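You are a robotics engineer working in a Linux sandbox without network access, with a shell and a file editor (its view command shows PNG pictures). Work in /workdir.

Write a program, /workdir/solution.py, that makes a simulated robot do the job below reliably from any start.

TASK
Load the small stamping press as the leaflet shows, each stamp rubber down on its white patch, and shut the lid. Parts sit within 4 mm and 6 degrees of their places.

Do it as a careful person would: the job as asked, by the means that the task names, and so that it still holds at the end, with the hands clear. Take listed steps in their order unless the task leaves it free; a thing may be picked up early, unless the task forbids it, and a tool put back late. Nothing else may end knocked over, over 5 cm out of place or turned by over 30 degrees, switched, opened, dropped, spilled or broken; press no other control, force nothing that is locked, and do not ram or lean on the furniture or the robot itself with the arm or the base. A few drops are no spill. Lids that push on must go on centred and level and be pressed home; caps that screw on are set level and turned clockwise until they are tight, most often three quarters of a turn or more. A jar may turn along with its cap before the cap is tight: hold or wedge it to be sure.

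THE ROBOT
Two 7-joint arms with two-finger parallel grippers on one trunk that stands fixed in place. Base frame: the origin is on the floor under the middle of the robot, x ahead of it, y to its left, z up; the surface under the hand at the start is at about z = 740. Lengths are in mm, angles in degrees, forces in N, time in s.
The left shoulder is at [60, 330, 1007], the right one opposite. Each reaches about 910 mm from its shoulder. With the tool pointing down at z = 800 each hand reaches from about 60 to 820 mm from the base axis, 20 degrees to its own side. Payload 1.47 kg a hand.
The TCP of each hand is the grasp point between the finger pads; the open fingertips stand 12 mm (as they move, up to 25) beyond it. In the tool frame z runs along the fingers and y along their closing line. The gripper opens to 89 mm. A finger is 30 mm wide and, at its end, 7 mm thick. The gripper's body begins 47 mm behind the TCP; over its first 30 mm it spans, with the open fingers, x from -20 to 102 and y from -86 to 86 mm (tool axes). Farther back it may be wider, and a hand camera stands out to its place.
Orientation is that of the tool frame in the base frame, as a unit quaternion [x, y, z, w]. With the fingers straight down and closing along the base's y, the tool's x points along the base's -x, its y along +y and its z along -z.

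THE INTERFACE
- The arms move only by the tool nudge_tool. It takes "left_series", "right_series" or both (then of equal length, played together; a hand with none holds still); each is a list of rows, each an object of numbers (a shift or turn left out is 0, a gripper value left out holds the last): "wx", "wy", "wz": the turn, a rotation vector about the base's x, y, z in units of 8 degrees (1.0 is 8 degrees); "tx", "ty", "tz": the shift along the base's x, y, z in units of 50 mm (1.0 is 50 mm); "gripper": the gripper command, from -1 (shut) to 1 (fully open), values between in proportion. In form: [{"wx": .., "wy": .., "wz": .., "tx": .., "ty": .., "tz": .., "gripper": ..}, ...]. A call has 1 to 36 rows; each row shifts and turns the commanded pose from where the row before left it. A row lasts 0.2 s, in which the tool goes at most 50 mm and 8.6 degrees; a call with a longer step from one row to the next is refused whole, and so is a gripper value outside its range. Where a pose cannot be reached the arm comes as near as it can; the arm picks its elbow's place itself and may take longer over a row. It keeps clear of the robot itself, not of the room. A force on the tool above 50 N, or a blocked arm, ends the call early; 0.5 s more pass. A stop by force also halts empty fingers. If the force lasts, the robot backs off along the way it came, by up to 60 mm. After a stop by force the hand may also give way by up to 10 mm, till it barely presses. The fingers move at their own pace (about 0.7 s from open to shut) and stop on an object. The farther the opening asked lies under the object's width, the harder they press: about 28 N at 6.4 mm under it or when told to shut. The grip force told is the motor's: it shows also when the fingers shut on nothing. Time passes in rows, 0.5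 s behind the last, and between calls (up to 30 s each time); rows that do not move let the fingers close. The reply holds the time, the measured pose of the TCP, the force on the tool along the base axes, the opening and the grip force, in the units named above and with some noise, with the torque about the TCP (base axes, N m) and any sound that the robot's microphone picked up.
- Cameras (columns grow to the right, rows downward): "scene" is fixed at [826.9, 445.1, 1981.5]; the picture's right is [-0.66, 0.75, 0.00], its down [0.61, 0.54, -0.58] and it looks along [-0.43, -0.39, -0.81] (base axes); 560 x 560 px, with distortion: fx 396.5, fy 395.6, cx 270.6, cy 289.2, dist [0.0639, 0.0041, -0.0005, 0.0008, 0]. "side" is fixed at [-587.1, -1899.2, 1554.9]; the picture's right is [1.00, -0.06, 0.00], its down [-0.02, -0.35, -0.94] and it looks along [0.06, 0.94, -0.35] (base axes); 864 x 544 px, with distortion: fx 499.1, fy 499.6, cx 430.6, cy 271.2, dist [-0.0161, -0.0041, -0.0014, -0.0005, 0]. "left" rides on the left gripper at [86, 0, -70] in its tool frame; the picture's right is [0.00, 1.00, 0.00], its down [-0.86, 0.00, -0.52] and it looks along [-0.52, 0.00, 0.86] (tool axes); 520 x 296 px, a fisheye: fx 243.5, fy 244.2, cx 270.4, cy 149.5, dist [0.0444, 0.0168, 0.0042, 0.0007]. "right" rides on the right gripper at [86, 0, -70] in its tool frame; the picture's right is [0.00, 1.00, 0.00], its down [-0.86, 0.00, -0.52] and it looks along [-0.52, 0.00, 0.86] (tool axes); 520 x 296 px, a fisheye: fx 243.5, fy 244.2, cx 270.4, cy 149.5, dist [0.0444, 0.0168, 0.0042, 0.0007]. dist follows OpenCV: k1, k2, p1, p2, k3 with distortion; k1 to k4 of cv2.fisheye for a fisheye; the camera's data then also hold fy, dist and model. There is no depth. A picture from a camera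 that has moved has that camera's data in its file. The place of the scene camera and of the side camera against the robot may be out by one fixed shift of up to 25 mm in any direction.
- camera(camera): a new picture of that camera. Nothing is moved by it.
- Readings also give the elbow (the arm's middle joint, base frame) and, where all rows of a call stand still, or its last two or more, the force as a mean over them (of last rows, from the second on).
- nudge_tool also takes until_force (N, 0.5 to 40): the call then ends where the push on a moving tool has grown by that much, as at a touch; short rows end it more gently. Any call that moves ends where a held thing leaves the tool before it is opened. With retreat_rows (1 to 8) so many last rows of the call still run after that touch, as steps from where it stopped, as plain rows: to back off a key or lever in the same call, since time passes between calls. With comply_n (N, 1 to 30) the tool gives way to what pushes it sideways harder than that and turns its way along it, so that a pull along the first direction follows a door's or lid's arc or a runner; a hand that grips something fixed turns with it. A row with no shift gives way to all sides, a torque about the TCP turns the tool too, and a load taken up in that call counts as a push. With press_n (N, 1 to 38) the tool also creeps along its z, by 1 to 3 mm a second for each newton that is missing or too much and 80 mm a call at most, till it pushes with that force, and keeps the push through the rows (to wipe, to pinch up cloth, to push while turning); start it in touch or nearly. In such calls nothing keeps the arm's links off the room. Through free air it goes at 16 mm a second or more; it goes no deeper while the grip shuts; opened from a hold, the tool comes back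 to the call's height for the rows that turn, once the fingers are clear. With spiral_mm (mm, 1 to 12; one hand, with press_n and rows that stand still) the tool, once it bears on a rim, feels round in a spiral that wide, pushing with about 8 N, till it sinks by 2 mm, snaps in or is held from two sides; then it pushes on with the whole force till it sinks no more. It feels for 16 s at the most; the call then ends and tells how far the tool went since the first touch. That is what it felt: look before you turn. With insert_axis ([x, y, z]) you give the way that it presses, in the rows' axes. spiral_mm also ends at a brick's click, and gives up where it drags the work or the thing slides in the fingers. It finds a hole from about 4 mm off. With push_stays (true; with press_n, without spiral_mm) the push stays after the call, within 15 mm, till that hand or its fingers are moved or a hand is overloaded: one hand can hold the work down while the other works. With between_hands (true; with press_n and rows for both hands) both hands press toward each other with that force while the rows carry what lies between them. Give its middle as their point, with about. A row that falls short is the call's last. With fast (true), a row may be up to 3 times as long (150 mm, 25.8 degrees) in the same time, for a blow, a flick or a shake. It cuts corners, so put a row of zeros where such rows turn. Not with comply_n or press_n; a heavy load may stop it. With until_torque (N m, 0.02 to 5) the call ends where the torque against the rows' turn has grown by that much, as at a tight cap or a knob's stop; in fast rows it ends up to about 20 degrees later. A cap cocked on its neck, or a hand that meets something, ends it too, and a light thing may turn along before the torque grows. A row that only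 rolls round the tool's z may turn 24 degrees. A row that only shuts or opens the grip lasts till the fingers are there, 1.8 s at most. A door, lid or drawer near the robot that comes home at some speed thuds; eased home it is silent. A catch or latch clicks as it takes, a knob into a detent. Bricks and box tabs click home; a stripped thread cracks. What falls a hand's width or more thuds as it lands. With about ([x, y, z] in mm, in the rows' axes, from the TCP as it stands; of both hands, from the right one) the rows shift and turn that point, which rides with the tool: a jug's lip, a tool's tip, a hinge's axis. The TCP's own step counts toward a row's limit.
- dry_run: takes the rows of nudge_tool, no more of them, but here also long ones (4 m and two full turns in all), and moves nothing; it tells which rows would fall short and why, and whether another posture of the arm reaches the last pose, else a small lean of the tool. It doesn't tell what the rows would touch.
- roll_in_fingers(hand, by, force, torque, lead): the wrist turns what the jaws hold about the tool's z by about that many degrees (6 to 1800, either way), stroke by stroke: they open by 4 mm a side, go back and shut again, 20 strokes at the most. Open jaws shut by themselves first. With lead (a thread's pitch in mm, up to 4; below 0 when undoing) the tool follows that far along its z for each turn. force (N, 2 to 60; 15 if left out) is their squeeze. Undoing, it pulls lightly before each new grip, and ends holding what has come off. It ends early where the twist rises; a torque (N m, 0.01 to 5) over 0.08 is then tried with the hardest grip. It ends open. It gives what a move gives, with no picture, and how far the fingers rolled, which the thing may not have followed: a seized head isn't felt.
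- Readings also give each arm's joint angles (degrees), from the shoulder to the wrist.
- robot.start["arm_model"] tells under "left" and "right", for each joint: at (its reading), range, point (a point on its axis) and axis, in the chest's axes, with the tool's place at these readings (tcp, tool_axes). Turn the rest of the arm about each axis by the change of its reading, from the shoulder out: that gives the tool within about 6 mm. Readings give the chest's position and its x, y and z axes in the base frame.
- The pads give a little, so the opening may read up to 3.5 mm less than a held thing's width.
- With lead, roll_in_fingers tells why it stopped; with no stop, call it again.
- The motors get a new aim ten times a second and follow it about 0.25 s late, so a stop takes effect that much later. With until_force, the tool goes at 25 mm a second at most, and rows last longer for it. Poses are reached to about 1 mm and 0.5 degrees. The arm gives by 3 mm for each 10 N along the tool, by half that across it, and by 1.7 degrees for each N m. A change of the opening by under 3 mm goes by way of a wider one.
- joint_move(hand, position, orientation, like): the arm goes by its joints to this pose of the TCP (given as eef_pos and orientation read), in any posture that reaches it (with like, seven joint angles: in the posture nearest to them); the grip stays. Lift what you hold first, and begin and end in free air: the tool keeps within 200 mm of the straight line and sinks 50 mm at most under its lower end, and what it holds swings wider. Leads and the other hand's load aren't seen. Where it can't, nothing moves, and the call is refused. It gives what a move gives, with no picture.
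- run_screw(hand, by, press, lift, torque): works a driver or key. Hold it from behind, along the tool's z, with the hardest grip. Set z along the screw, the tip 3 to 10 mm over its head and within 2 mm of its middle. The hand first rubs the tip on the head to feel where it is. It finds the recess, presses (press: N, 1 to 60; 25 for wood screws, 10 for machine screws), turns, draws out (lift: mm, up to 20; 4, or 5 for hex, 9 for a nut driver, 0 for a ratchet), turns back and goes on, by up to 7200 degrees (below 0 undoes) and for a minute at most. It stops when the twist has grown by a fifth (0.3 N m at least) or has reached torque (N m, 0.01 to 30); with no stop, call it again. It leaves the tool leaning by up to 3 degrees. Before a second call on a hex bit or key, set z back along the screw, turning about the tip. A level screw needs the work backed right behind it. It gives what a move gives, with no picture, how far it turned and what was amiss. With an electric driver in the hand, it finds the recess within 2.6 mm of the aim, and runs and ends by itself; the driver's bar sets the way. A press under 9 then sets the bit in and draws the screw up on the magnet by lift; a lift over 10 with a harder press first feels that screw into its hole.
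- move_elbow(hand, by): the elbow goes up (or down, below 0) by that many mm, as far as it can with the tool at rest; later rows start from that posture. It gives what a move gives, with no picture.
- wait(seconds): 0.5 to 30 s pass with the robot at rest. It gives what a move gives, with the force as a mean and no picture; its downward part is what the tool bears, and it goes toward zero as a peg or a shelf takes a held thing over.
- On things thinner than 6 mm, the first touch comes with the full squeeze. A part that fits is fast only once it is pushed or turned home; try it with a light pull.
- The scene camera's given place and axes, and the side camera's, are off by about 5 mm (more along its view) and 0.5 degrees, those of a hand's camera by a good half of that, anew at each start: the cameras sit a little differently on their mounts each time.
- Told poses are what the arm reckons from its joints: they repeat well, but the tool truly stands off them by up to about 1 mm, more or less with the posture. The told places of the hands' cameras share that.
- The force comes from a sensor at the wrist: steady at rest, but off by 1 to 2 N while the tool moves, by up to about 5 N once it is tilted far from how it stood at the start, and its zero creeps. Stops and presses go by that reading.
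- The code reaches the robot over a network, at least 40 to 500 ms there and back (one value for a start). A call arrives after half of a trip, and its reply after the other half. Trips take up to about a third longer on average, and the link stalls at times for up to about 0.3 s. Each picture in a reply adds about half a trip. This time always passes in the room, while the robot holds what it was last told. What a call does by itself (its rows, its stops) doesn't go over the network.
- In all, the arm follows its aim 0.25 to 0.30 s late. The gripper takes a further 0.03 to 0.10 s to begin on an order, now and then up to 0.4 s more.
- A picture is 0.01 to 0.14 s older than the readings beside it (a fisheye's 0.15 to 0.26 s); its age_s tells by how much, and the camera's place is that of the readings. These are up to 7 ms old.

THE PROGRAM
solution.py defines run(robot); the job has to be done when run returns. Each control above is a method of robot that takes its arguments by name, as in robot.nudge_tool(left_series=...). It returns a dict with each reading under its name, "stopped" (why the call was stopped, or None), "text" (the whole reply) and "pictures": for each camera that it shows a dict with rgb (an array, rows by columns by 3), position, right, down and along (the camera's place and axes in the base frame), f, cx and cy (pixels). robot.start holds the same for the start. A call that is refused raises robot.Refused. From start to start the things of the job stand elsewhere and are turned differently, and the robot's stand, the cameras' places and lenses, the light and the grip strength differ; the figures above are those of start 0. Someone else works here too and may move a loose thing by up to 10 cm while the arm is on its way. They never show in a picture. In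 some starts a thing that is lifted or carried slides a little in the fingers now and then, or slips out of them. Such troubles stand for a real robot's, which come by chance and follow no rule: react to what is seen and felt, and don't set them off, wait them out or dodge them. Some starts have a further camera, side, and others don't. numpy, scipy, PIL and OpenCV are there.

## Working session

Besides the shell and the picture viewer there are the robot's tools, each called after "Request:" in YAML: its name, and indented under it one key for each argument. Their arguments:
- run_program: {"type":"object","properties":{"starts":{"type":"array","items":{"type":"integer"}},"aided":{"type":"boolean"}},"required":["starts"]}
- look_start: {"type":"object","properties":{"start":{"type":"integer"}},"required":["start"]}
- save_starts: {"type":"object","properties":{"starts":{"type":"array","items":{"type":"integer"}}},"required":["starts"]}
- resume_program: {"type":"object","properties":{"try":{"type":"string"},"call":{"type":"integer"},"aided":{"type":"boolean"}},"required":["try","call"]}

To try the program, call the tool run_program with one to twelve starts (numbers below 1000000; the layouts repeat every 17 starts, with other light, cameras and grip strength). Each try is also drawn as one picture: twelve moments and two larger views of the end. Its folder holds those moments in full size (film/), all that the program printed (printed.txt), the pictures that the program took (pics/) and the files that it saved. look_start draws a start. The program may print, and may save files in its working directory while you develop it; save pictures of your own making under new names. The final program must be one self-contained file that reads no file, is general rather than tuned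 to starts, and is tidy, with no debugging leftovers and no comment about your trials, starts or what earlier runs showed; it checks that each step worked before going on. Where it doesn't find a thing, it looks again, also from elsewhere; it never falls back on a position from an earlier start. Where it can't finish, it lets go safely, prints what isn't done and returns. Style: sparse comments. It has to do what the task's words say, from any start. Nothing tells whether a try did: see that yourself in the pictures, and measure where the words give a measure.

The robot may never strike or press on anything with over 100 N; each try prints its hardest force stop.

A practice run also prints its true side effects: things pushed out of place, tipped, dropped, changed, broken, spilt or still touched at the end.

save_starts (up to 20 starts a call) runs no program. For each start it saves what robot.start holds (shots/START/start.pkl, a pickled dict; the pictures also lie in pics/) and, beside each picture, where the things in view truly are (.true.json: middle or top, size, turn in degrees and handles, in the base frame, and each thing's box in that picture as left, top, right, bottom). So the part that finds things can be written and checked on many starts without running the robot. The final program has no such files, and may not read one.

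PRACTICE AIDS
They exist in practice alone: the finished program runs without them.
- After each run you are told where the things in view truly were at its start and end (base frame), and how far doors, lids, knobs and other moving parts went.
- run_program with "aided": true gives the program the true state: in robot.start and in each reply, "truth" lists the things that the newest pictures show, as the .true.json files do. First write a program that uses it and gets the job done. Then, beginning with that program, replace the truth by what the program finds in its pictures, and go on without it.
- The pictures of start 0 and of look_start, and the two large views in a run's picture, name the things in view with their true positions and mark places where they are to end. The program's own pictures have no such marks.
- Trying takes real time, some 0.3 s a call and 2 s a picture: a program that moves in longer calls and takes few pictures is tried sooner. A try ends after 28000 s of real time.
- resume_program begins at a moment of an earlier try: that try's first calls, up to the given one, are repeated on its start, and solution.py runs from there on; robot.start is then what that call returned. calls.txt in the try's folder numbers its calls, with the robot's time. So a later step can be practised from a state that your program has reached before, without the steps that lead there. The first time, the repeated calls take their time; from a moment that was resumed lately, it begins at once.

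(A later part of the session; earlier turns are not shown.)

```bash
cd /workdir; ls; ls dev; wc -l dev/p*.py; ls runs | tail -30; cat runs/054_start311/trace.txt | tail -120
```

```text
dev
final.sh
mk.sh
pics
runs
shots
show_truth.py
solution.py
start0
v
base.py
e1.py
e2.py
e3.py
e4.py
e5.py
e6.py
e7.py
e8.py
e9.py
ed.py
errs.py
final_v1.py
h.py
j2.py
judge.py
lay.py
lint.py
off.py
p1.py
p2.py
p2a.py
p2c.py
p2d.py
p2e.py
p3.py
p3b.py
p3c.py
r0.py
r_drag.py
sheet.py
t_bias.py
t_cal.py
t_close.py
t_drift.py
t_hover.py
t_hover2.py
t_pick.py
t_plan.py
ut.py
x1.py
x2.py
x3.py
x_drop.py
   457 dev/p1.py
   279 dev/p2.py
    43 dev/p2a.py
   211 dev/p2c.py
    59 dev/p2d.py
   139 dev/p2e.py
   400 dev/p3.py
   117 dev/p3b.py
   440 dev/p3c.py
  2145 total
047_start1008
047_start1009
047_start1010
047_start1011
048_start1008
049_start1008
049_start200
049_start201
049_start202
049_start203
049_start204
049_start205
049_start206
049_start207
049_start208
049_start209
049_start210
051_start203
054_start203
054_start211
054_start212
054_start213
054_start214
054_start215
054_start216
054_start310
054_start311
054_start321
054_start390
054_start406
224 ladder  r o49.6 |magnet [ -0.5   0.  749. ] y0 t0
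231 track False 0.99 0.79 -0.13  r o88.8
241 feel [0. 0.] -1.4  r o0.0
264 pinch None  r o1.2
267 out  r o1.2 |lilac  hand[-0.1  0.5 52.2] y-87 t90
272 track False 0.93 0.64 -0.13  r o1.2
272 hover  r o1.2 |lilac  hand[ 0.8  0.  52.4] y83 t50
287 side 15.4  r o1.2 |lilac  [-17.5 -24.  805. ] y-8 t50
289 pushed 0.90  r o1.2
289 pushed 0.90  r o1.2
289 pushed 0.90  r o1.2
292 floor 2.5  r o1.2 |lilac  [-16.5 -17.  794. ] y1 t50
307 ladder 16.9  r o50.0 |lilac  [-18.5 -18.  757. ] y0 t8
310 ladder  r o50.0 |lilac  [-18.5 -18.  750. ] y0 t0
318 track False 1.0 0.80 0.14  r o88.8
318 card [-18.2 -17.8  -0. ] 0.17  r o88.8
318 known [('magne', 0.95, 706.0, 350.0), ('magne', 0.93, 526.0, 304.0), ('magne', 0.87, 552.0, 87.0), ('magne', 0.74, 802.0, 168.0), ('e sta', 0.92, 748.0, 133.0), ('e but', 0.95, 748.0, 197.0), ('e dai', 0.93, 748.0, 262.0), ('e lea', 0.88, 680.0, 271.0), ('e hea', 0.96, 680.0, 222.0), ('e gre', 0.85, 679.0, 144.0)]  l o88.8
343 tray [674.7 458.5 765. ] 179.6 0.81 
343 inspect a magnet [706.9 354.2 742.6] -149 [-0. -0.  1.] 1.0  l o88.8
350 refit a magnet 1.0 1.1 -0.25  l o21.2
357 down 1.7 12 21 3.5  l o21.2
359 held  l o12.0
366 track False 0.96 0.77 -0.66  l o12.0
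366 hover True  l o12.0 |teal m hand[-13.5   0.4  24.8] y0 t0
376 landed [0.  0.  0.6]  l o12.0
377 put [ 0.2  0.4 -0.1] [ 0.  -0.2 -0.1]  l o12.0 |teal m hand[-14.2   0.5  25.1] y1 t1
382 track False 0.99 0.40 0.00  l o16.8
382 refit a magnet 1.0 0.65 0.25  l o16.8
382 sits a magnet 1.1 0.42 0.00 -0.38 
391 inspect a magnet [524.  305.6 742.8] -122 [-0.  0.  1.] 1.0  l o16.8
400 refit a magnet 1.0 1.4 0.25  r o21.2
409 down 8.5 12 21 2.5  r o21.2
410 miss the fingers got no hold of a magnet 
419 inspect a magnet [524.1 305.5 743.1] -122 [-0.  0.  1.] 0.97  l o16.8
428 refit a magnet 1.0 0.82 1.0  l o44.8
434 down 0.83 40 45 5.5  l o44.8
437 held  l o40.0
452 landed [-0.2  0.2  0.6]  l o40.0
452 put [0.2 0.3 0.7] [-0.2  0.2  0.6]  l o40.0 |teal m hand[-15.2   0.5  23.7] y-90 t1
464 inspect a magnet [460.   85.2 743.1] 147 [0.1 0.  1. ] 0.94  l o44.8
472 refit a magnet 0.89 0.72 1.9  r o21.2
479 down 0.61 12 21 2.5  r o21.2
481 held  r o12.0 |teal m hand[-13.2   0.1  25.4] y-1 t0
487 track False 0.96 1.9 0.60  r o12.0
487 hover True  r o12.0 |teal m hand[-12.    0.1  25.4] y-0 t0
494 landed [-0.1 -0.2  0.2]  r o12.0
496 put [-0.1 -0.7  0.1] [ 1.3 -0.1 -0.7]  r o12.0 |teal m hand[-12.9   0.5  26. ] y0 t0 |lilac  hand[ 11.9 -87.2  43. ] y-1 t0
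501 track False 0.96 0.03 0.00  r o16.8
501 refit a magnet 1.0 0.85 -0.52  r o16.8
501 sits a magnet 0.67 0.53 0.00 0.12 
507 inspect a magnet [550.7  91.7 750.5] -85 [-0.3  0.   1. ] 0.93  r o16.8
511 refit a magnet 1.0 0.67 -0.49  r o20.8
518 down 0.63 12 21 0.00  r o20.8
520 held  r o12.0 |teal m hand[-1.4 -0.2 24.4] y1 t19
537 landed [ 0.1 -0.5  0.1]  r o12.0
537 put [0.2 0.  1.3] [ 0.1 -0.5  0.1]  r o12.0 |teal m hand[-1.  -0.2 23.7] y0 t4
545 inspect a magnet [460.   -5.2 744.8] -84 [0. 0. 1.] 0.84  r o17.2
553 refit a magnet 0.89 2.0 0.50  r o21.2
562 down -0.98 12 21 0.00  r o20.8
564 held  r o12.0 |teal m hand[ 1.2 -0.3 24.6] y0 t0
570 track False 0.98 0.85 -0.18  r o12.0
570 hover True  r o12.0 |teal m hand[ 1.2  0.  24.5] y0 t0
580 landed [ 0.1 -0.5  0.4]  r o12.0
582 put [-0.7 -0.4  0.6] [ 0.1 -1.4 -0.1]  r o12.0 |teal m hand[ 1.1  0.2 24.3] y1 t1
586 track False 0.99 0.32 0.08  r o17.2
586 refit a magnet 1.0 2.8 0.26  r o17.2
586 sits a magnet 2.2 0.34 0.00 -0.60  |teal m [ 44.5  27.  753. ] y-90 t0
596 inspect a magnet [801.1 170.1 746. ] -96 [-0. -1. -0.] 1.0  l o44.8
602 refit a magnet 0.98 0.08 0.00  l o48.8
610 down -0.46 40 49 3.2  l o48.8
612 held  l o40.0 |teal m hand[-6.3 -0.3 23. ] y90 t90
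628 landed [-0.1  0.   0.5]  l o40.0
628 put [ 0.5 -0.1 -0.4] [-0.1  0.   0.5]  l o40.0 |teal m hand[-6.6  0.1 23. ] y-89 t90
638 inspect a magnet [480.1 250.  745.9] -97 [-0. -1. -0.] 0.99  l o44.8
644 refit a magnet 1.0 0.62 0.00  l o48.8
650 down -0.63 40 49 3.1  l o48.8
653 held  l o40.0
670 landed [ 0.3 -0.2  1. ]  l o40.0
670 put [-0.5  0.4  6.5] [ 0.3 -0.2  1. ]  l o40.0 |teal m hand[-9.5  0.5 20.3] y-89 t35
684 inspect a magnet None  l o44.8
691 inspect a magnet None  l o44.8
698 inspect a magnet None  l o44.8
703 around [534.5 245.4] [('e sta', 0.92, 748.0, 133.0), ('e dai', 0.93, 748.0, 262.0), ('e lea', 0.88, 680.0, 271.0), ('e hea', 0.96, 680.0, 222.0), ('e gre', 0.85, 679.0, 144.0)]  l o88.8
714 around [676.9 -68.6] [('e sta', 0.92, 748.0, 133.0), ('e dai', 0.93, 748.0, 262.0), ('e lea', 0.88, 680.0, 271.0), ('e hea', 0.96, 680.0, 222.0), ('e gre', 0.85, 679.0, 144.0)]  l o88.8
725 around [620. 220.] [('e sta', 0.92, 748.0, 133.0), ('e dai', 0.96, 748.0, 264.0), ('e gre', 0.87, 680.0, 148.0), ('e lea', 0.9, 680.0, 272.0), ('e hea', 0.96, 680.0, 224.0)]  l o88.8
735 around [580. 430.] [('e sta', 0.92, 748.0, 133.0), ('e dai', 0.96, 748.0, 264.0), ('e gre', 0.87, 680.0, 148.0), ('e lea', 0.9, 680.0, 272.0), ('e hea', 0.96, 680.0, 224.0)]  l o88.8
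746 around [420. 280.] [('e sta', 0.92, 748.0, 133.0), ('e dai', 0.96, 748.0, 264.0), ('e gre', 0.87, 680.0, 148.0), ('e lea', 0.9, 680.0, 272.0), ('e hea', 0.96, 680.0, 224.0)]  l o88.8
757 around [720.  60.] [('e sta', 0.92, 748.0, 133.0), ('e dai', 0.96, 748.0, 264.0), ('e gre', 0.87, 680.0, 148.0), ('e lea', 0.9, 680.0, 272.0), ('e hea', 0.96, 680.0, 224.0)]  l o88.8
767 around [430.  20.] [('e sta', 0.92, 748.0, 133.0), ('e dai', 0.96, 748.0, 264.0), ('e gre', 0.87, 680.0, 148.0), ('e lea', 0.9, 680.0, 272.0), ('e hea', 0.96, 680.0, 224.0)]  l o88.8
777 track False 0.99 0.92 -0.61  l o88.8
777 tab 0.00 1.0 0.00  l o88.8
777 tab 178.0 0.23 0.11  l o88.8
781 track False 0.97 0.27 0.02  l o88.8
781 tab 0.00 1.0 0.00  l o88.8
781 tab 178.0 0.00 0.00  l o88.8
786 track False 0.98 0.40 -0.02  l o88.8
786 tab 0.00 1.0 0.00  l o88.8
786 tab 178.0 0.00 0.00  l o88.8
791 track False 0.97 0.29 0.03  l o88.8
791 tab 0.00 1.0 0.00  l o88.8
791 tab 178.0 0.00 0.00  l o88.8
796 track False 0.94 0.56 -0.06  l o88.8
796 tab 0.00 1.0 0.00  l o88.8
796 tab 178.0 1.0 0.79  l o88.8
806 track False 0.50 0.53 0.17  r o61.6
811 tab -1 45 [-0.4  0.  -0.1]  r o61.6
827 swing 45.0 None [-0.2  0.6 -0.9]  r o48.0 |small  [  3.5   0.  749. ] y0 t0 |teal m [-44.5  70.  753. ] y-180 t0 |teal m [ 10.5  69.  753. ] y-180 t0 |teal m [-314.5 -166.   744. ] y-3 t180
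845 swing 178.0 None [-0.8  0.3  0.3]  r o48.0
853 track False 0.99 1.9 0.31  r o88.8
853 tab 0.00 1.0 0.00  r o88.8
853 tab 178.0 1.0 0.48  r o88.8
861 around [740. 380.] [('e sta', 0.92, 748.0, 133.0), ('e dai', 0.96, 748.0, 264.0), ('e gre', 0.87, 680.0, 148.0), ('e hea', 0.96, 680.0, 224.0), ('e lea', 0.91, 675.0, 270.0)]  l o88.8
872 around [ 560. -220.] [('e sta', 0.92, 748.0, 133.0), ('e dai', 0.96, 748.0, 264.0), ('e gre', 0.87, 680.0, 148.0), ('e hea', 0.96, 680.0, 224.0), ('e lea', 0.91, 675.0, 270.0)]  l o88.8
882 around [676.9 -68.6] [('e sta', 0.92, 748.0, 133.0), ('e dai', 0.96, 748.0, 264.0), ('e gre', 0.87, 680.0, 148.0), ('e hea', 0.96, 680.0, 224.0), ('e lea', 0.91, 675.0, 270.0)]  l o88.8
892 around [620. 220.] [('e dai', 0.96, 748.0, 264.0), ('e lea', 0.91, 675.0, 270.0), ('e sta', 0.93, 748.0, 132.0), ('e gre', 0.89, 680.0, 148.0), ('e hea', 0.96, 680.0, 224.0)]  l o88.8
902 around [580. 430.] [('e dai', 0.96, 748.0, 264.0), ('e lea', 0.91, 675.0, 270.0), ('e sta', 0.93, 748.0, 132.0), ('e gre', 0.89, 680.0, 148.0), ('e hea', 0.96, 680.0, 224.0)]  l o88.8
913 around [420. 280.] [('e dai', 0.96, 748.0, 264.0), ('e lea', 0.91, 675.0, 270.0), ('e sta', 0.93, 748.0, 132.0), ('e gre', 0.89, 680.0, 148.0), ('e hea', 0.96, 680.0, 224.0)]  l o88.8
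924 around [720.  60.] [('e dai', 0.96, 748.0, 264.0), ('e lea', 0.91, 675.0, 270.0), ('e sta', 0.93, 748.0, 132.0), ('e gre', 0.89, 680.0, 148.0), ('e hea', 0.96, 680.0, 224.0), ('e hea', 0.56, 727.0, -94.0)]  l o88.8
934 around [430.  20.] [('e dai', 0.96, 748.0, 264.0), ('e lea', 0.91, 675.0, 270.0), ('e sta', 0.93, 748.0, 132.0), ('e gre', 0.89, 680.0, 148.0), ('e hea', 0.96, 680.0, 224.0), ('e hea', 0.56, 727.0, -94.0)]  l o88.8
END fo0.5 gr1.1 li0.6 te1.3 te0.4 te1.0 te90.8 st231.8 bu280.4/y15 da294.9 gr216.4 le288.6/y-20 he274.9 lid[178.0]
```

```bash
cd /workdir; cat dev/p3c.py
```

```text
# ---------------------------------------------------------------- the magnets and stamps

class Parts:
    def __init__(self, bench, lid):
        self.bench, self.lid = bench, lid
        self.known, self.placed, self.mistaken, self.last_seen = [], bench.placed, [], {}
        for view in bench.overview:
            if view.arm is bench.left:
                self.spot(view, view.onto(view.centre, TABLE), 320)
        pointed = [part for part in self.known if part.kind in (HEART, BUTTERFLY)]
        if pointed:
            self.last_seen = dict.fromkeys(KINDS, max(pointed, key=lambda p: p.score).pose)
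        for part in self.known:
            part.pose = self.as_before(part.kind, part.pose)
        TRACE("known", bench.left, [(p.kind.name[2:7], round(p.score, 2), *p.pose.p[:2].round().tolist()) for p in self.known])

    # what lies where

    def as_before(self, kind, pose):
        """Of the poses that look the same, the one that keeps a stamp's top side."""
        return kind.like(pose, self.last_seen.get(kind, pose))

    def loose(self, kind=None):
        return [part for part in self.known if part not in self.placed.values() and kind in (None, part.kind)]

    def goal(self, place):
        return self.bench.press @ self.bench.card @ place.pose

    def aside(self, place):
        """A magnet comes down this far beside its place, so as not to land on the card, and then slides up to it."""
        return self.bench.press.R @ np.abs(place.pose.R[:, 1]) * 3 * (place.kind is MAGNET)

    def in_well(self, point):
        return (np.abs(self.bench.press.inv @ point)[:2] < FRAME).all()

    def from_lid(self, points):
        return np.min([Column(box.corners()).beside(points) for box in self.bench.lid_boxes(OPEN)], 0)

    def covered(self, part, margin=2.0):
        on_lid = part.pose.p[2] > RIM + 2
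        return not on_lid and self.from_lid(part.corners()).min() < margin

    def columns(self, without=None):
        """What the fingers have to keep clear of."""
        press = self.bench.press
        boxes = [Box(press @ Pose.flat(*(side * (FRAME + WELL) / 2), RIM - 8), (*np.where(side, 8, FRAME), 8))
                 for side in np.r_[np.eye(2), -np.eye(2)]]
        boxes += [self.bench.room["tray"], *(self.bench.lid_boxes(OPEN) if self.bench.lid_angle == OPEN else ())]
        return [Column(thing.corners()) for thing in boxes + self.known if thing and thing is not without]

    def look_alike(self, kind, points):
        """Whether the points meet the leaflet's pictures, the napkins or the lid's teal tab."""
        tab = self.bench.lid_boxes(self.bench.lid_angle)[1] if kind is MAGNET else None
        boxes = self.bench.room["leaflet"], self.bench.room["tray"], tab
        return any(box.distance(points).min() < 2 for box in boxes if box)

    def spot(self, view, near, radius):
        """Notes the missing parts that the view shows."""
        near = np.r_[near[:2], TABLE + 8]
        for kind in dict.fromkeys(place.kind for place in PLACES if place not in self.placed):
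            for score, pose in kind.spot(view, near, radius, 1.75)[:10]:
                if self.look_alike(kind, np.linspace(pose.p + 4 * Z, view.camera().p, 150)):
                    continue
                if any(k is kind and np.linalg.norm(pose.p - p) < 12 for k, p in self.mistaken):
                    continue
                rivals = [part for part in self.known if part.pose.gap(pose)[0] < 16]
                if all(score > part.score for part in rivals):
                    self.known = [part for part in self.known if part not in rivals]
                    self.known.append(Part(kind, self.as_before(kind, pose), score))
        for kind in KINDS:
            for part in sorted(self.loose(kind), key=lambda p: -p.score)[6 if kind is MAGNET else 2:]:
                self.known.remove(part)

    def look_around(self, point, turn=180):
        view = self.bench.look_over(point, turn, 260)
        if view is not None:
            self.spot(view, point, 230)
            TRACE("around", view.arm, point[:2], [(p.kind.name[2:7], round(p.score, 2), *p.pose.p[:2].round().tolist()) for p in self.loose() if p.score < 1])

    def close_views(self, part, turn):
        """Two pictures from either side of the part."""
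        point, options = part.pose.p, []
        for rank, arm in enumerate(self.bench.arms_for(point)):
            for lean, flip in itertools.product((0, 20, 35), (0, 180)):
                if not options or min(option[0] for option in options) > 2 * rank + lean / 20:
                    R = outward(arm, point, lean) @ rot(Z, part.pose.yaw + turn + flip) @ DOWN
                    tools = [Pose(point + R @ vec(-22, side, -75), R) for side in (-45, 45)]
                    plan = arm.plan(tools, 89)
                    if plan:
                        options.append((plan[0] + 2 * rank + lean / 20, arm, plan[1], tools))
        if not options:
            return None
        _, arm, q, tools = min(options, key=lambda option: option[0])
        arm.travel(tools[0], q)
        first = arm.look()
        arm.follow(tools[1])
        return [first, arm.look()]

    def inspect(self, part):
        """Measures the part and its neighbours from close by; forgets what is not there."""
        for turn in (0, 50, -70):
            views, tray = self.close_views(part, turn), self.bench.room["tray"]
            if views and self.in_well(part.pose.p):
                self.bench.track_press(views[1])
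            if views and tray and tray.distance(part.pose.p) < 50:
                self.bench.room["tray"] = fit_tray(views, [tray.pose])
            found = views and locate(views, part.kind, part.pose, 30)
            TRACE("inspect", views and views[0].arm, part.kind.name, found and (found[0].p, round(found[0].yaw), found[0].R[2], round(found[1], 2)))
            if found:
                break
        if not found or self.look_alike(part.kind, found[0].p) or any(
                other.pose.gap(found[0])[0] < 6 for other in self.placed.values() if other is not part):
            self.known.remove(part)
            return False
        part.blocked = part.blocked if part.pose.gap(found[0])[0] < 5 else ()
        part.pose, part.score = levelled(found[0]), 1.0
        for other in self.loose():
            if other is not part and other.score < 1 and other.pose.gap(part.pose)[0] < 65:
                found = locate(views, other.kind, other.pose, 15)
                if found and found[0].gap(part.pose)[0] > 6:
                    other.pose, other.score = levelled(found[0]), 1.0
                elif other.score < 0.7:
                    self.known.remove(other)
        return True

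    def find(self, kind):
        """A loose part of that kind, freshly measured."""
        def promise(part):
            return part.score >= 0.65, not self.covered(part, 20), self.in_well(part.pose.p), part.score

        rounds = [self.bench.press.p]
        rounds += [vec(x, y, 0) for x, y in ((620, 220), (580, 430), (420, 280), (720, 60), (430, 20))]
        spots, self.mistaken = [*rounds, "lid", vec(740, 380, 0), vec(560, -220, 0), "again", *rounds], []
        for step in range(40):
            if self.loose(kind):
                part = max(self.loose(kind), key=promise)
                likely = part.score > 0.65
                if self.inspect(part):
                    return part
                self.mistaken.append((kind, part.pose.p))
                if likely:
                    self.look_around(part.pose.p)
            elif not spots:
                break
            elif not isinstance(spot := spots.pop(0), str):
                self.look_around(spot, 180 if step % 2 else 110)
            elif spot == "lid":
                self.uncover()
            else:
                self.mistaken = []
        raise Trouble(f"{kind.name} is not to be found")

    @cached_property
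    def bare(self):
        points = plane((530, 150), (250, 350), 5, TABLE)
        return points[np.any([plain(view, points) for view in self.bench.overview], 0)]

    def clearings(self, near):
        """Free spots of the bench, the nearest first."""
        room = [Column(box.corners()) for box in self.bench.room.values() if box] + self.columns()
        gaps = [column.beside(self.bare) for column in room] + [self.from_lid(self.bare) - 10]
        spots = self.bare[np.min(gaps, 0) > 50]
        spots = spots[np.argsort(np.linalg.norm((spots - near)[:, :2], axis=1))]
        for _ in range(14):
            if len(spots):
                yield spots[0]
                spots = spots[np.linalg.norm(spots - spots[0], axis=1) > 70]

    # moving one part

    def plan(self, part, goals, grips=None):
        """The handiest way to bring the part to one of the goals, or None. The fingers swing wide as they let go."""
        columns, options, best = self.columns(part), [], (np.inf, None)
        if part.pose.p[2] > RIM + 2:
            columns = [column for column in columns if column.top > part.pose.p[2]]
        for grip in grips or part.grips():
            fingers, take = finger_points(grip.width + 5), part.pose @ grip.tool
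            spare = min([9] + [column.distance(take @ fingers) for column in columns])
            risk = 15 * part.risk(take @ fingers)
            for goal in goals if spare > -0.5 else ():
                gap, swing = (min([9] + [column.distance(goal @ grip.tool @ points) for column in columns])
                              for points in (fingers, finger_points(grip.width + 14)))
                if gap > 0:
                    cost = (grip.cost + risk + max(0, 5 - spare) / 2 + max(0, 2 - gap) + max(0, 1 - swing)
                            + abs(part.pose.gap(goal)[1]) / 360)
                    opening = grip.width + 5 + np.clip(2 * spare - 3, 0, 0 if part.blocked else 4)
                    options.append((cost, grip, goal, opening))
        for cost, grip, goal, opening in sorted(options, key=lambda option: option[0]):
            if cost > best[0] - 0.3:
                break
            take, put, height = part.pose @ grip.tool, goal @ grip.tool, self.carry_height(part.pose.p, goal.p)
            for rank, arm in enumerate(self.bench.arms_for(part.pose.p)):
                plan = arm.plan([take + Z * 40, take, *carried(take, put, grip, height), put, put + Z * 45], opening)
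                if plan and cost + plan[0] + rank < best[0]:
                    best = cost + plan[0] + rank, Move(arm, plan[1], grip, goal, opening, height)
        return best[1]

    def carry_height(self, start, end):
        """As low as the way allows."""
        tall = [box for box in self.bench.room.values() if box and box.top > LID_TOP + 6]
        for height in (max(783, start[2] + 15), 835):
            way = np.linspace(np.r_[start[:2], height], np.r_[end[:2], height], 30)
            if all(d.min() >= min(42, d[0] - 2, d[-1] - 2) for d in (box.distance(way) for box in tall)):
                return height
        return 900

    @staticmethod
    def refit(view, part):
        """The part's pose in one picture, or None if it is not about where it was."""
        pose, share = fit_marks([view], part.pose, part.kind.marks, (4, 4, 0, 0, 0, 4), (5, 3, 2))
        TRACE("refit", view.arm, part.kind.name, share, *part.pose.gap(pose))
        return pose if share > 0.5 else None

    def pick(self, part, move):
        """Returns the tool's pose at the grip."""
        arm, grip, take = move.arm, move.grip, part.pose @ move.grip.tool
        arm.grip(move.opening)
        arm.travel(take + Z * 40, move.q)
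        view = arm.look()
        with_press = self.in_well(part.pose.p) and self.bench.track_press(view)
        pose = self.refit(view, part)
        part.doubted = not part.doubted and (pose is None or part.pose.gap(pose)[0] > 3.5)
        if part.doubted:
            raise Miss(f"{part.kind.name} is no longer there")
        if with_press and pose:
            take = pose @ grip.tool
        arm.follow(take + Z * 20, speed=60)
        arm.trim(take + Z * 20)
        if arm.follow(take + Z * 9, speed=12, guard=2) or arm.touch(-Z * 18, speed=5) is not None:
            floor = arm.pose.p[2] + part.kind.tip_gap - take.p[2]
        else:
            floor = 0.0
        TRACE("down", arm, floor, grip.width, move.opening, grip.cost)
        if floor < 4.5:
            take += Z * min(max(floor, -1.5), floor / 2 + 1)
            arm.follow(take, speed=15)
            if -4.5 < arm.grip(0) - grip.width < 2.5:
                arm.loaded = True
                TRACE("held", arm)
                return take
            arm.grip(move.opening)
        part.blocked += (take @ finger_points(move.opening),)
        arm.follow(arm.aim + Z * 45, speed=60)
        raise Miss(f"the fingers got no hold of {part.kind.name}")

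    def hold_check(self, part, move, stop):
        arm = move.arm
        if stop or arm.opening < move.grip.width - 5:
            TRACE("lost", arm, stop)
            last = arm.pose @ move.grip.tool.inv
            part.pose = Pose.flat(*last.p[:2], TABLE + 8, last.yaw)
            self.last_seen[part.kind], arm.loaded = part.pose, arm.opening >= move.grip.width - 5
            arm.let_go()
            raise Miss(f"{part.kind.name} slipped from the fingers")

    def set_down(self, part, move, put, unsure, aside=0.0):
        """Lets the part go where it touches down. Returns False, still holding it, if it touches much too early."""
        arm = move.arm
        if arm.follow(put + aside + Z * unsure, speed=15, guard=2) and arm.opening > move.grip.width - 5:
            return False
        for force in (1.5, 2.5, 3.5):
            arm.touch(Z * (put.p[2] - 5 - arm.aim.p[2]), speed=3, force=force)
            if arm.pose.p[2] < put.p[2] + 1.2:
                break
        TRACE("landed", arm, arm.force)
        if np.any(aside):
            arm.follow(arm.aim + (put.p - arm.aim.p) * (1, 1, 0), speed=3, guard=2)
        TRACE("put", arm, arm.pose.p - put.p, arm.force)
        self.hold_check(part, move, None)
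        part.pose, part.blocked = Pose(arm.pose.p, put.R) @ move.grip.tool.inv, ()
        self.last_seen[part.kind] = part.pose
        arm.grip(arm.opening + 5)
        arm.loaded = False
        arm.follow(arm.aim + Z * 12, speed=20)
        arm.follow(arm.aim + Z * 38, speed=100)
        return True

    def shift(self, part, move, aside=0.0):
        """Within the well, one picture places both the part and the press, so that its errors cancel."""
        arm, grip, in_press = move.arm, move.grip, self.in_well(move.goal.p)
        relative, brought = self.bench.press.inv @ move.goal, not self.in_well(part.pose.p)
        take, put = self.pick(part, move), move.goal @ grip.tool
        lifted, hover = carried(take, put, grip, move.height)
        self.hold_check(part, move, arm.follow(take + Z * 8, speed=20, guard=15))
        self.hold_check(part, move, arm.follow(lifted, hover, speed=120))
        free = True
        if in_press:
            if brought:
                free = self.bench.track_press(arm.look()) and move.goal.gap(self.bench.press @ relative)[0] < 15
            TRACE("hover", arm, free)
            put = self.bench.press @ relative @ grip.tool
        if free:
            self.hold_check(part, move, arm.follow(put + aside + Z * 20, speed=40))
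            arm.trim(put + aside + Z * 20)
            if self.set_down(part, move, put, 6 if in_press else 14, aside):
                part.pose.p[2] = move.goal.p[2] if in_press else part.pose.p[2]
                return
        self.hold_check(part, move, arm.follow(hover, lifted, speed=120))
        if not self.set_down(part, move, take, 6):
            arm.let_go()
        self.bench.see_press()
        raise Miss(f"the place for {part.kind.name} was not free")

    # moving parts out of awkward places

    def set_aside(self, part, near, suits=lambda moved: True):
        for spot in self.clearings(near):
            lying = rot(Z, part.pose.yaw) @ rot(X, 90 * np.sign(part.pose.R[2, 1]) * part.on_side)
            goals = [Pose(spot + Z * (6 if part.on_side else 4), rot(Z, turn) @ lying) for turn in (0, 90, -90)]
            move = self.plan(part, goals, part.grips(by_the_end=True))
            if move and suits(move.goal):
                self.shift(part, move)
                return True
        return False

    def topple(self, part):
        """Tips a magnet that lies on its side so far that it falls flat when let go."""
        side = np.sign(part.pose.R[2, 1])
        for spot in self.clearings(part.pose.p):
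            goals = [Pose(spot + Z * 7.5, rot(Z, yaw) @ rot(X, side * 35)) for yaw in range(0, 360, 45)]
            move = not part.blocked and self.plan(part, goals, [part.grip(90 + 90 * side, 0, -10)])
            if move:
                self.shift(part, move)
                part.pose = Pose.flat(*part.pose.p[:2], part.pose.p[2] - 3.5, part.pose.yaw)
                return True
        return self.set_aside(part, vec(480, 250, 0))

    def uncover(self):
        """Moves away what lies under the open lid."""
        hidden = [part.pose.p for part in self.loose() if self.covered(part, 30)]
        point = np.mean(hidden or [self.bench.lid_boxes(OPEN)[1].pose.p], 0)
        with suppress(Miss), self.lid.raised(point):
            self.mistaken = []
            self.look_around(point)
            self.look_around(self.bench.lid_frame(OPEN) @ (0.75 * TAB), 150)
            for _ in range(10):
                hidden = [part for part in self.loose() if self.covered(part, 30)]
                if not hidden:
                    break
                part = max(hidden, key=lambda p: (-len(p.blocked), p.score))
                with suppress(Miss):
                    if self.inspect(part) and self.covered(part, 30) and not self.set_aside(part, part.pose.p):
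                        self.known.remove(part)
                        self.mistaken.append((part.kind, part.pose.p))

    # the places

    def sits(self, part, place, within):
        """Measured both from the card and from the press."""
        card, goal = self.bench.press @ self.bench.card, self.goal(place)
        distance, turn = np.abs([true.gap(part.kind.like(part.pose, true))
                                 for true in (card @ place.pose, self.bench.press @ CORNERED @ place.pose)]).max(0)
        over_card = Box(card + Z * CARD_TOP, (*CARD.half[:2], 20))
        overlap = -over_card.distance(part.corners()).min() if part.kind is MAGNET else 0
        TRACE("sits", None, part.kind.name, distance, turn, part.pose.p[2] - goal.p[2], overlap)
        return (distance < within and turn < 1.5 * within and overlap < 1.8
                and not part.tilted and abs(part.pose.p[2] - goal.p[2]) < 3)

    def check(self, view, part, place, within):
        pose = self.refit(view, part)
        part.pose = pose or part.pose
        return (pose and self.sits(part, place, within)) or (self.inspect(part) and self.sits(part, place, within))

    def fill(self, place):
        for attempt in range(12):
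            try:
                part = self.find(place.kind)
                turns = (0, 180) if place.kind is MAGNET else (0,)
                goals = [self.goal(place) @ Pose.flat(0, 0, 0, turn) for turn in turns]
                awkward = self.covered(part) or part.on_side or part.tilted or part.blocked
                move = not awkward and self.plan(part, goals)
                if move:
                    self.shift(part, move, self.aside(place))
                    view = move.arm.look()
                    self.bench.track_press(view)
                    if self.check(view, part, place, min(2.7 + 0.15 * attempt, 3.3)):
                        self.placed[place] = part
                        return
                elif not self.covered(part) and (self.topple(part) if part.on_side else self.relay(part, goals)):
                    continue
                elif self.covered(part, 30):
                    self.uncover()
                else:
                    raise Trouble(f"{place.kind.name} cannot be brought to its place")
            except Miss:
                TRACE("miss", None, str(sys.exc_info()[1]))
                continue
        raise Trouble(f"{place.kind.name} does not stay in its place")

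    def relay(self, part, goals):
        """Puts the part where it can be gripped anew, perhaps by the other hand."""
        def suits(pose):
            known, self.known = self.known, [other for other in self.known if other is not part]
            move, self.known = self.plan(Part(part.kind, pose), goals), known
            return move is not None

        return self.set_aside(part, vec(460, (part.pose.p[1] + goals[0].p[1]) / 2, 0), suits)

    def load(self, places):
        for within in (3.0, 3.2, 3.4, 3.7):
            for place in places:
                if place not in self.placed:
                    self.fill(place)
            view = self.bench.see_press()
            for place, part in list(self.placed.items()):
                if not self.check(view, part, place, within):
                    del self.placed[place]
            if len(self.placed) == len(places):
                return
        raise Trouble("the parts do not stay in their places")


def run(robot):
    bench = Bench(robot)
    lid = Lid(bench)
    steps = ["opening the lid", "foam pad", "grid sheet", "card", "magnets", "stamps", "shutting the lid"]
    TRACE("start", bench)
    try:
        bench.survey()
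        sheets = Sheets(bench)
        lid.turn_to(OPEN)
        steps.pop(0)
        for sheet in (PAD, GRID, CARD):
            sheets.load(sheet)
            steps.pop(0)
        parts = Parts(bench, lid)
        parts.load(PLACES[:4])
        sheets.corner_card(2.2)
        steps.pop(0)
        parts.load(PLACES)
        steps.pop(0)
        lid.turn_to(0.0)
        print("The press is loaded and shut.")
    except (Trouble, robot.Refused) as trouble:
        print(f"Not done: {', '.join(steps)} ({trouble}).")
    for arm in (bench.left, bench.right):
        with suppress(Trouble, robot.Refused):
            arm.let_go()
```

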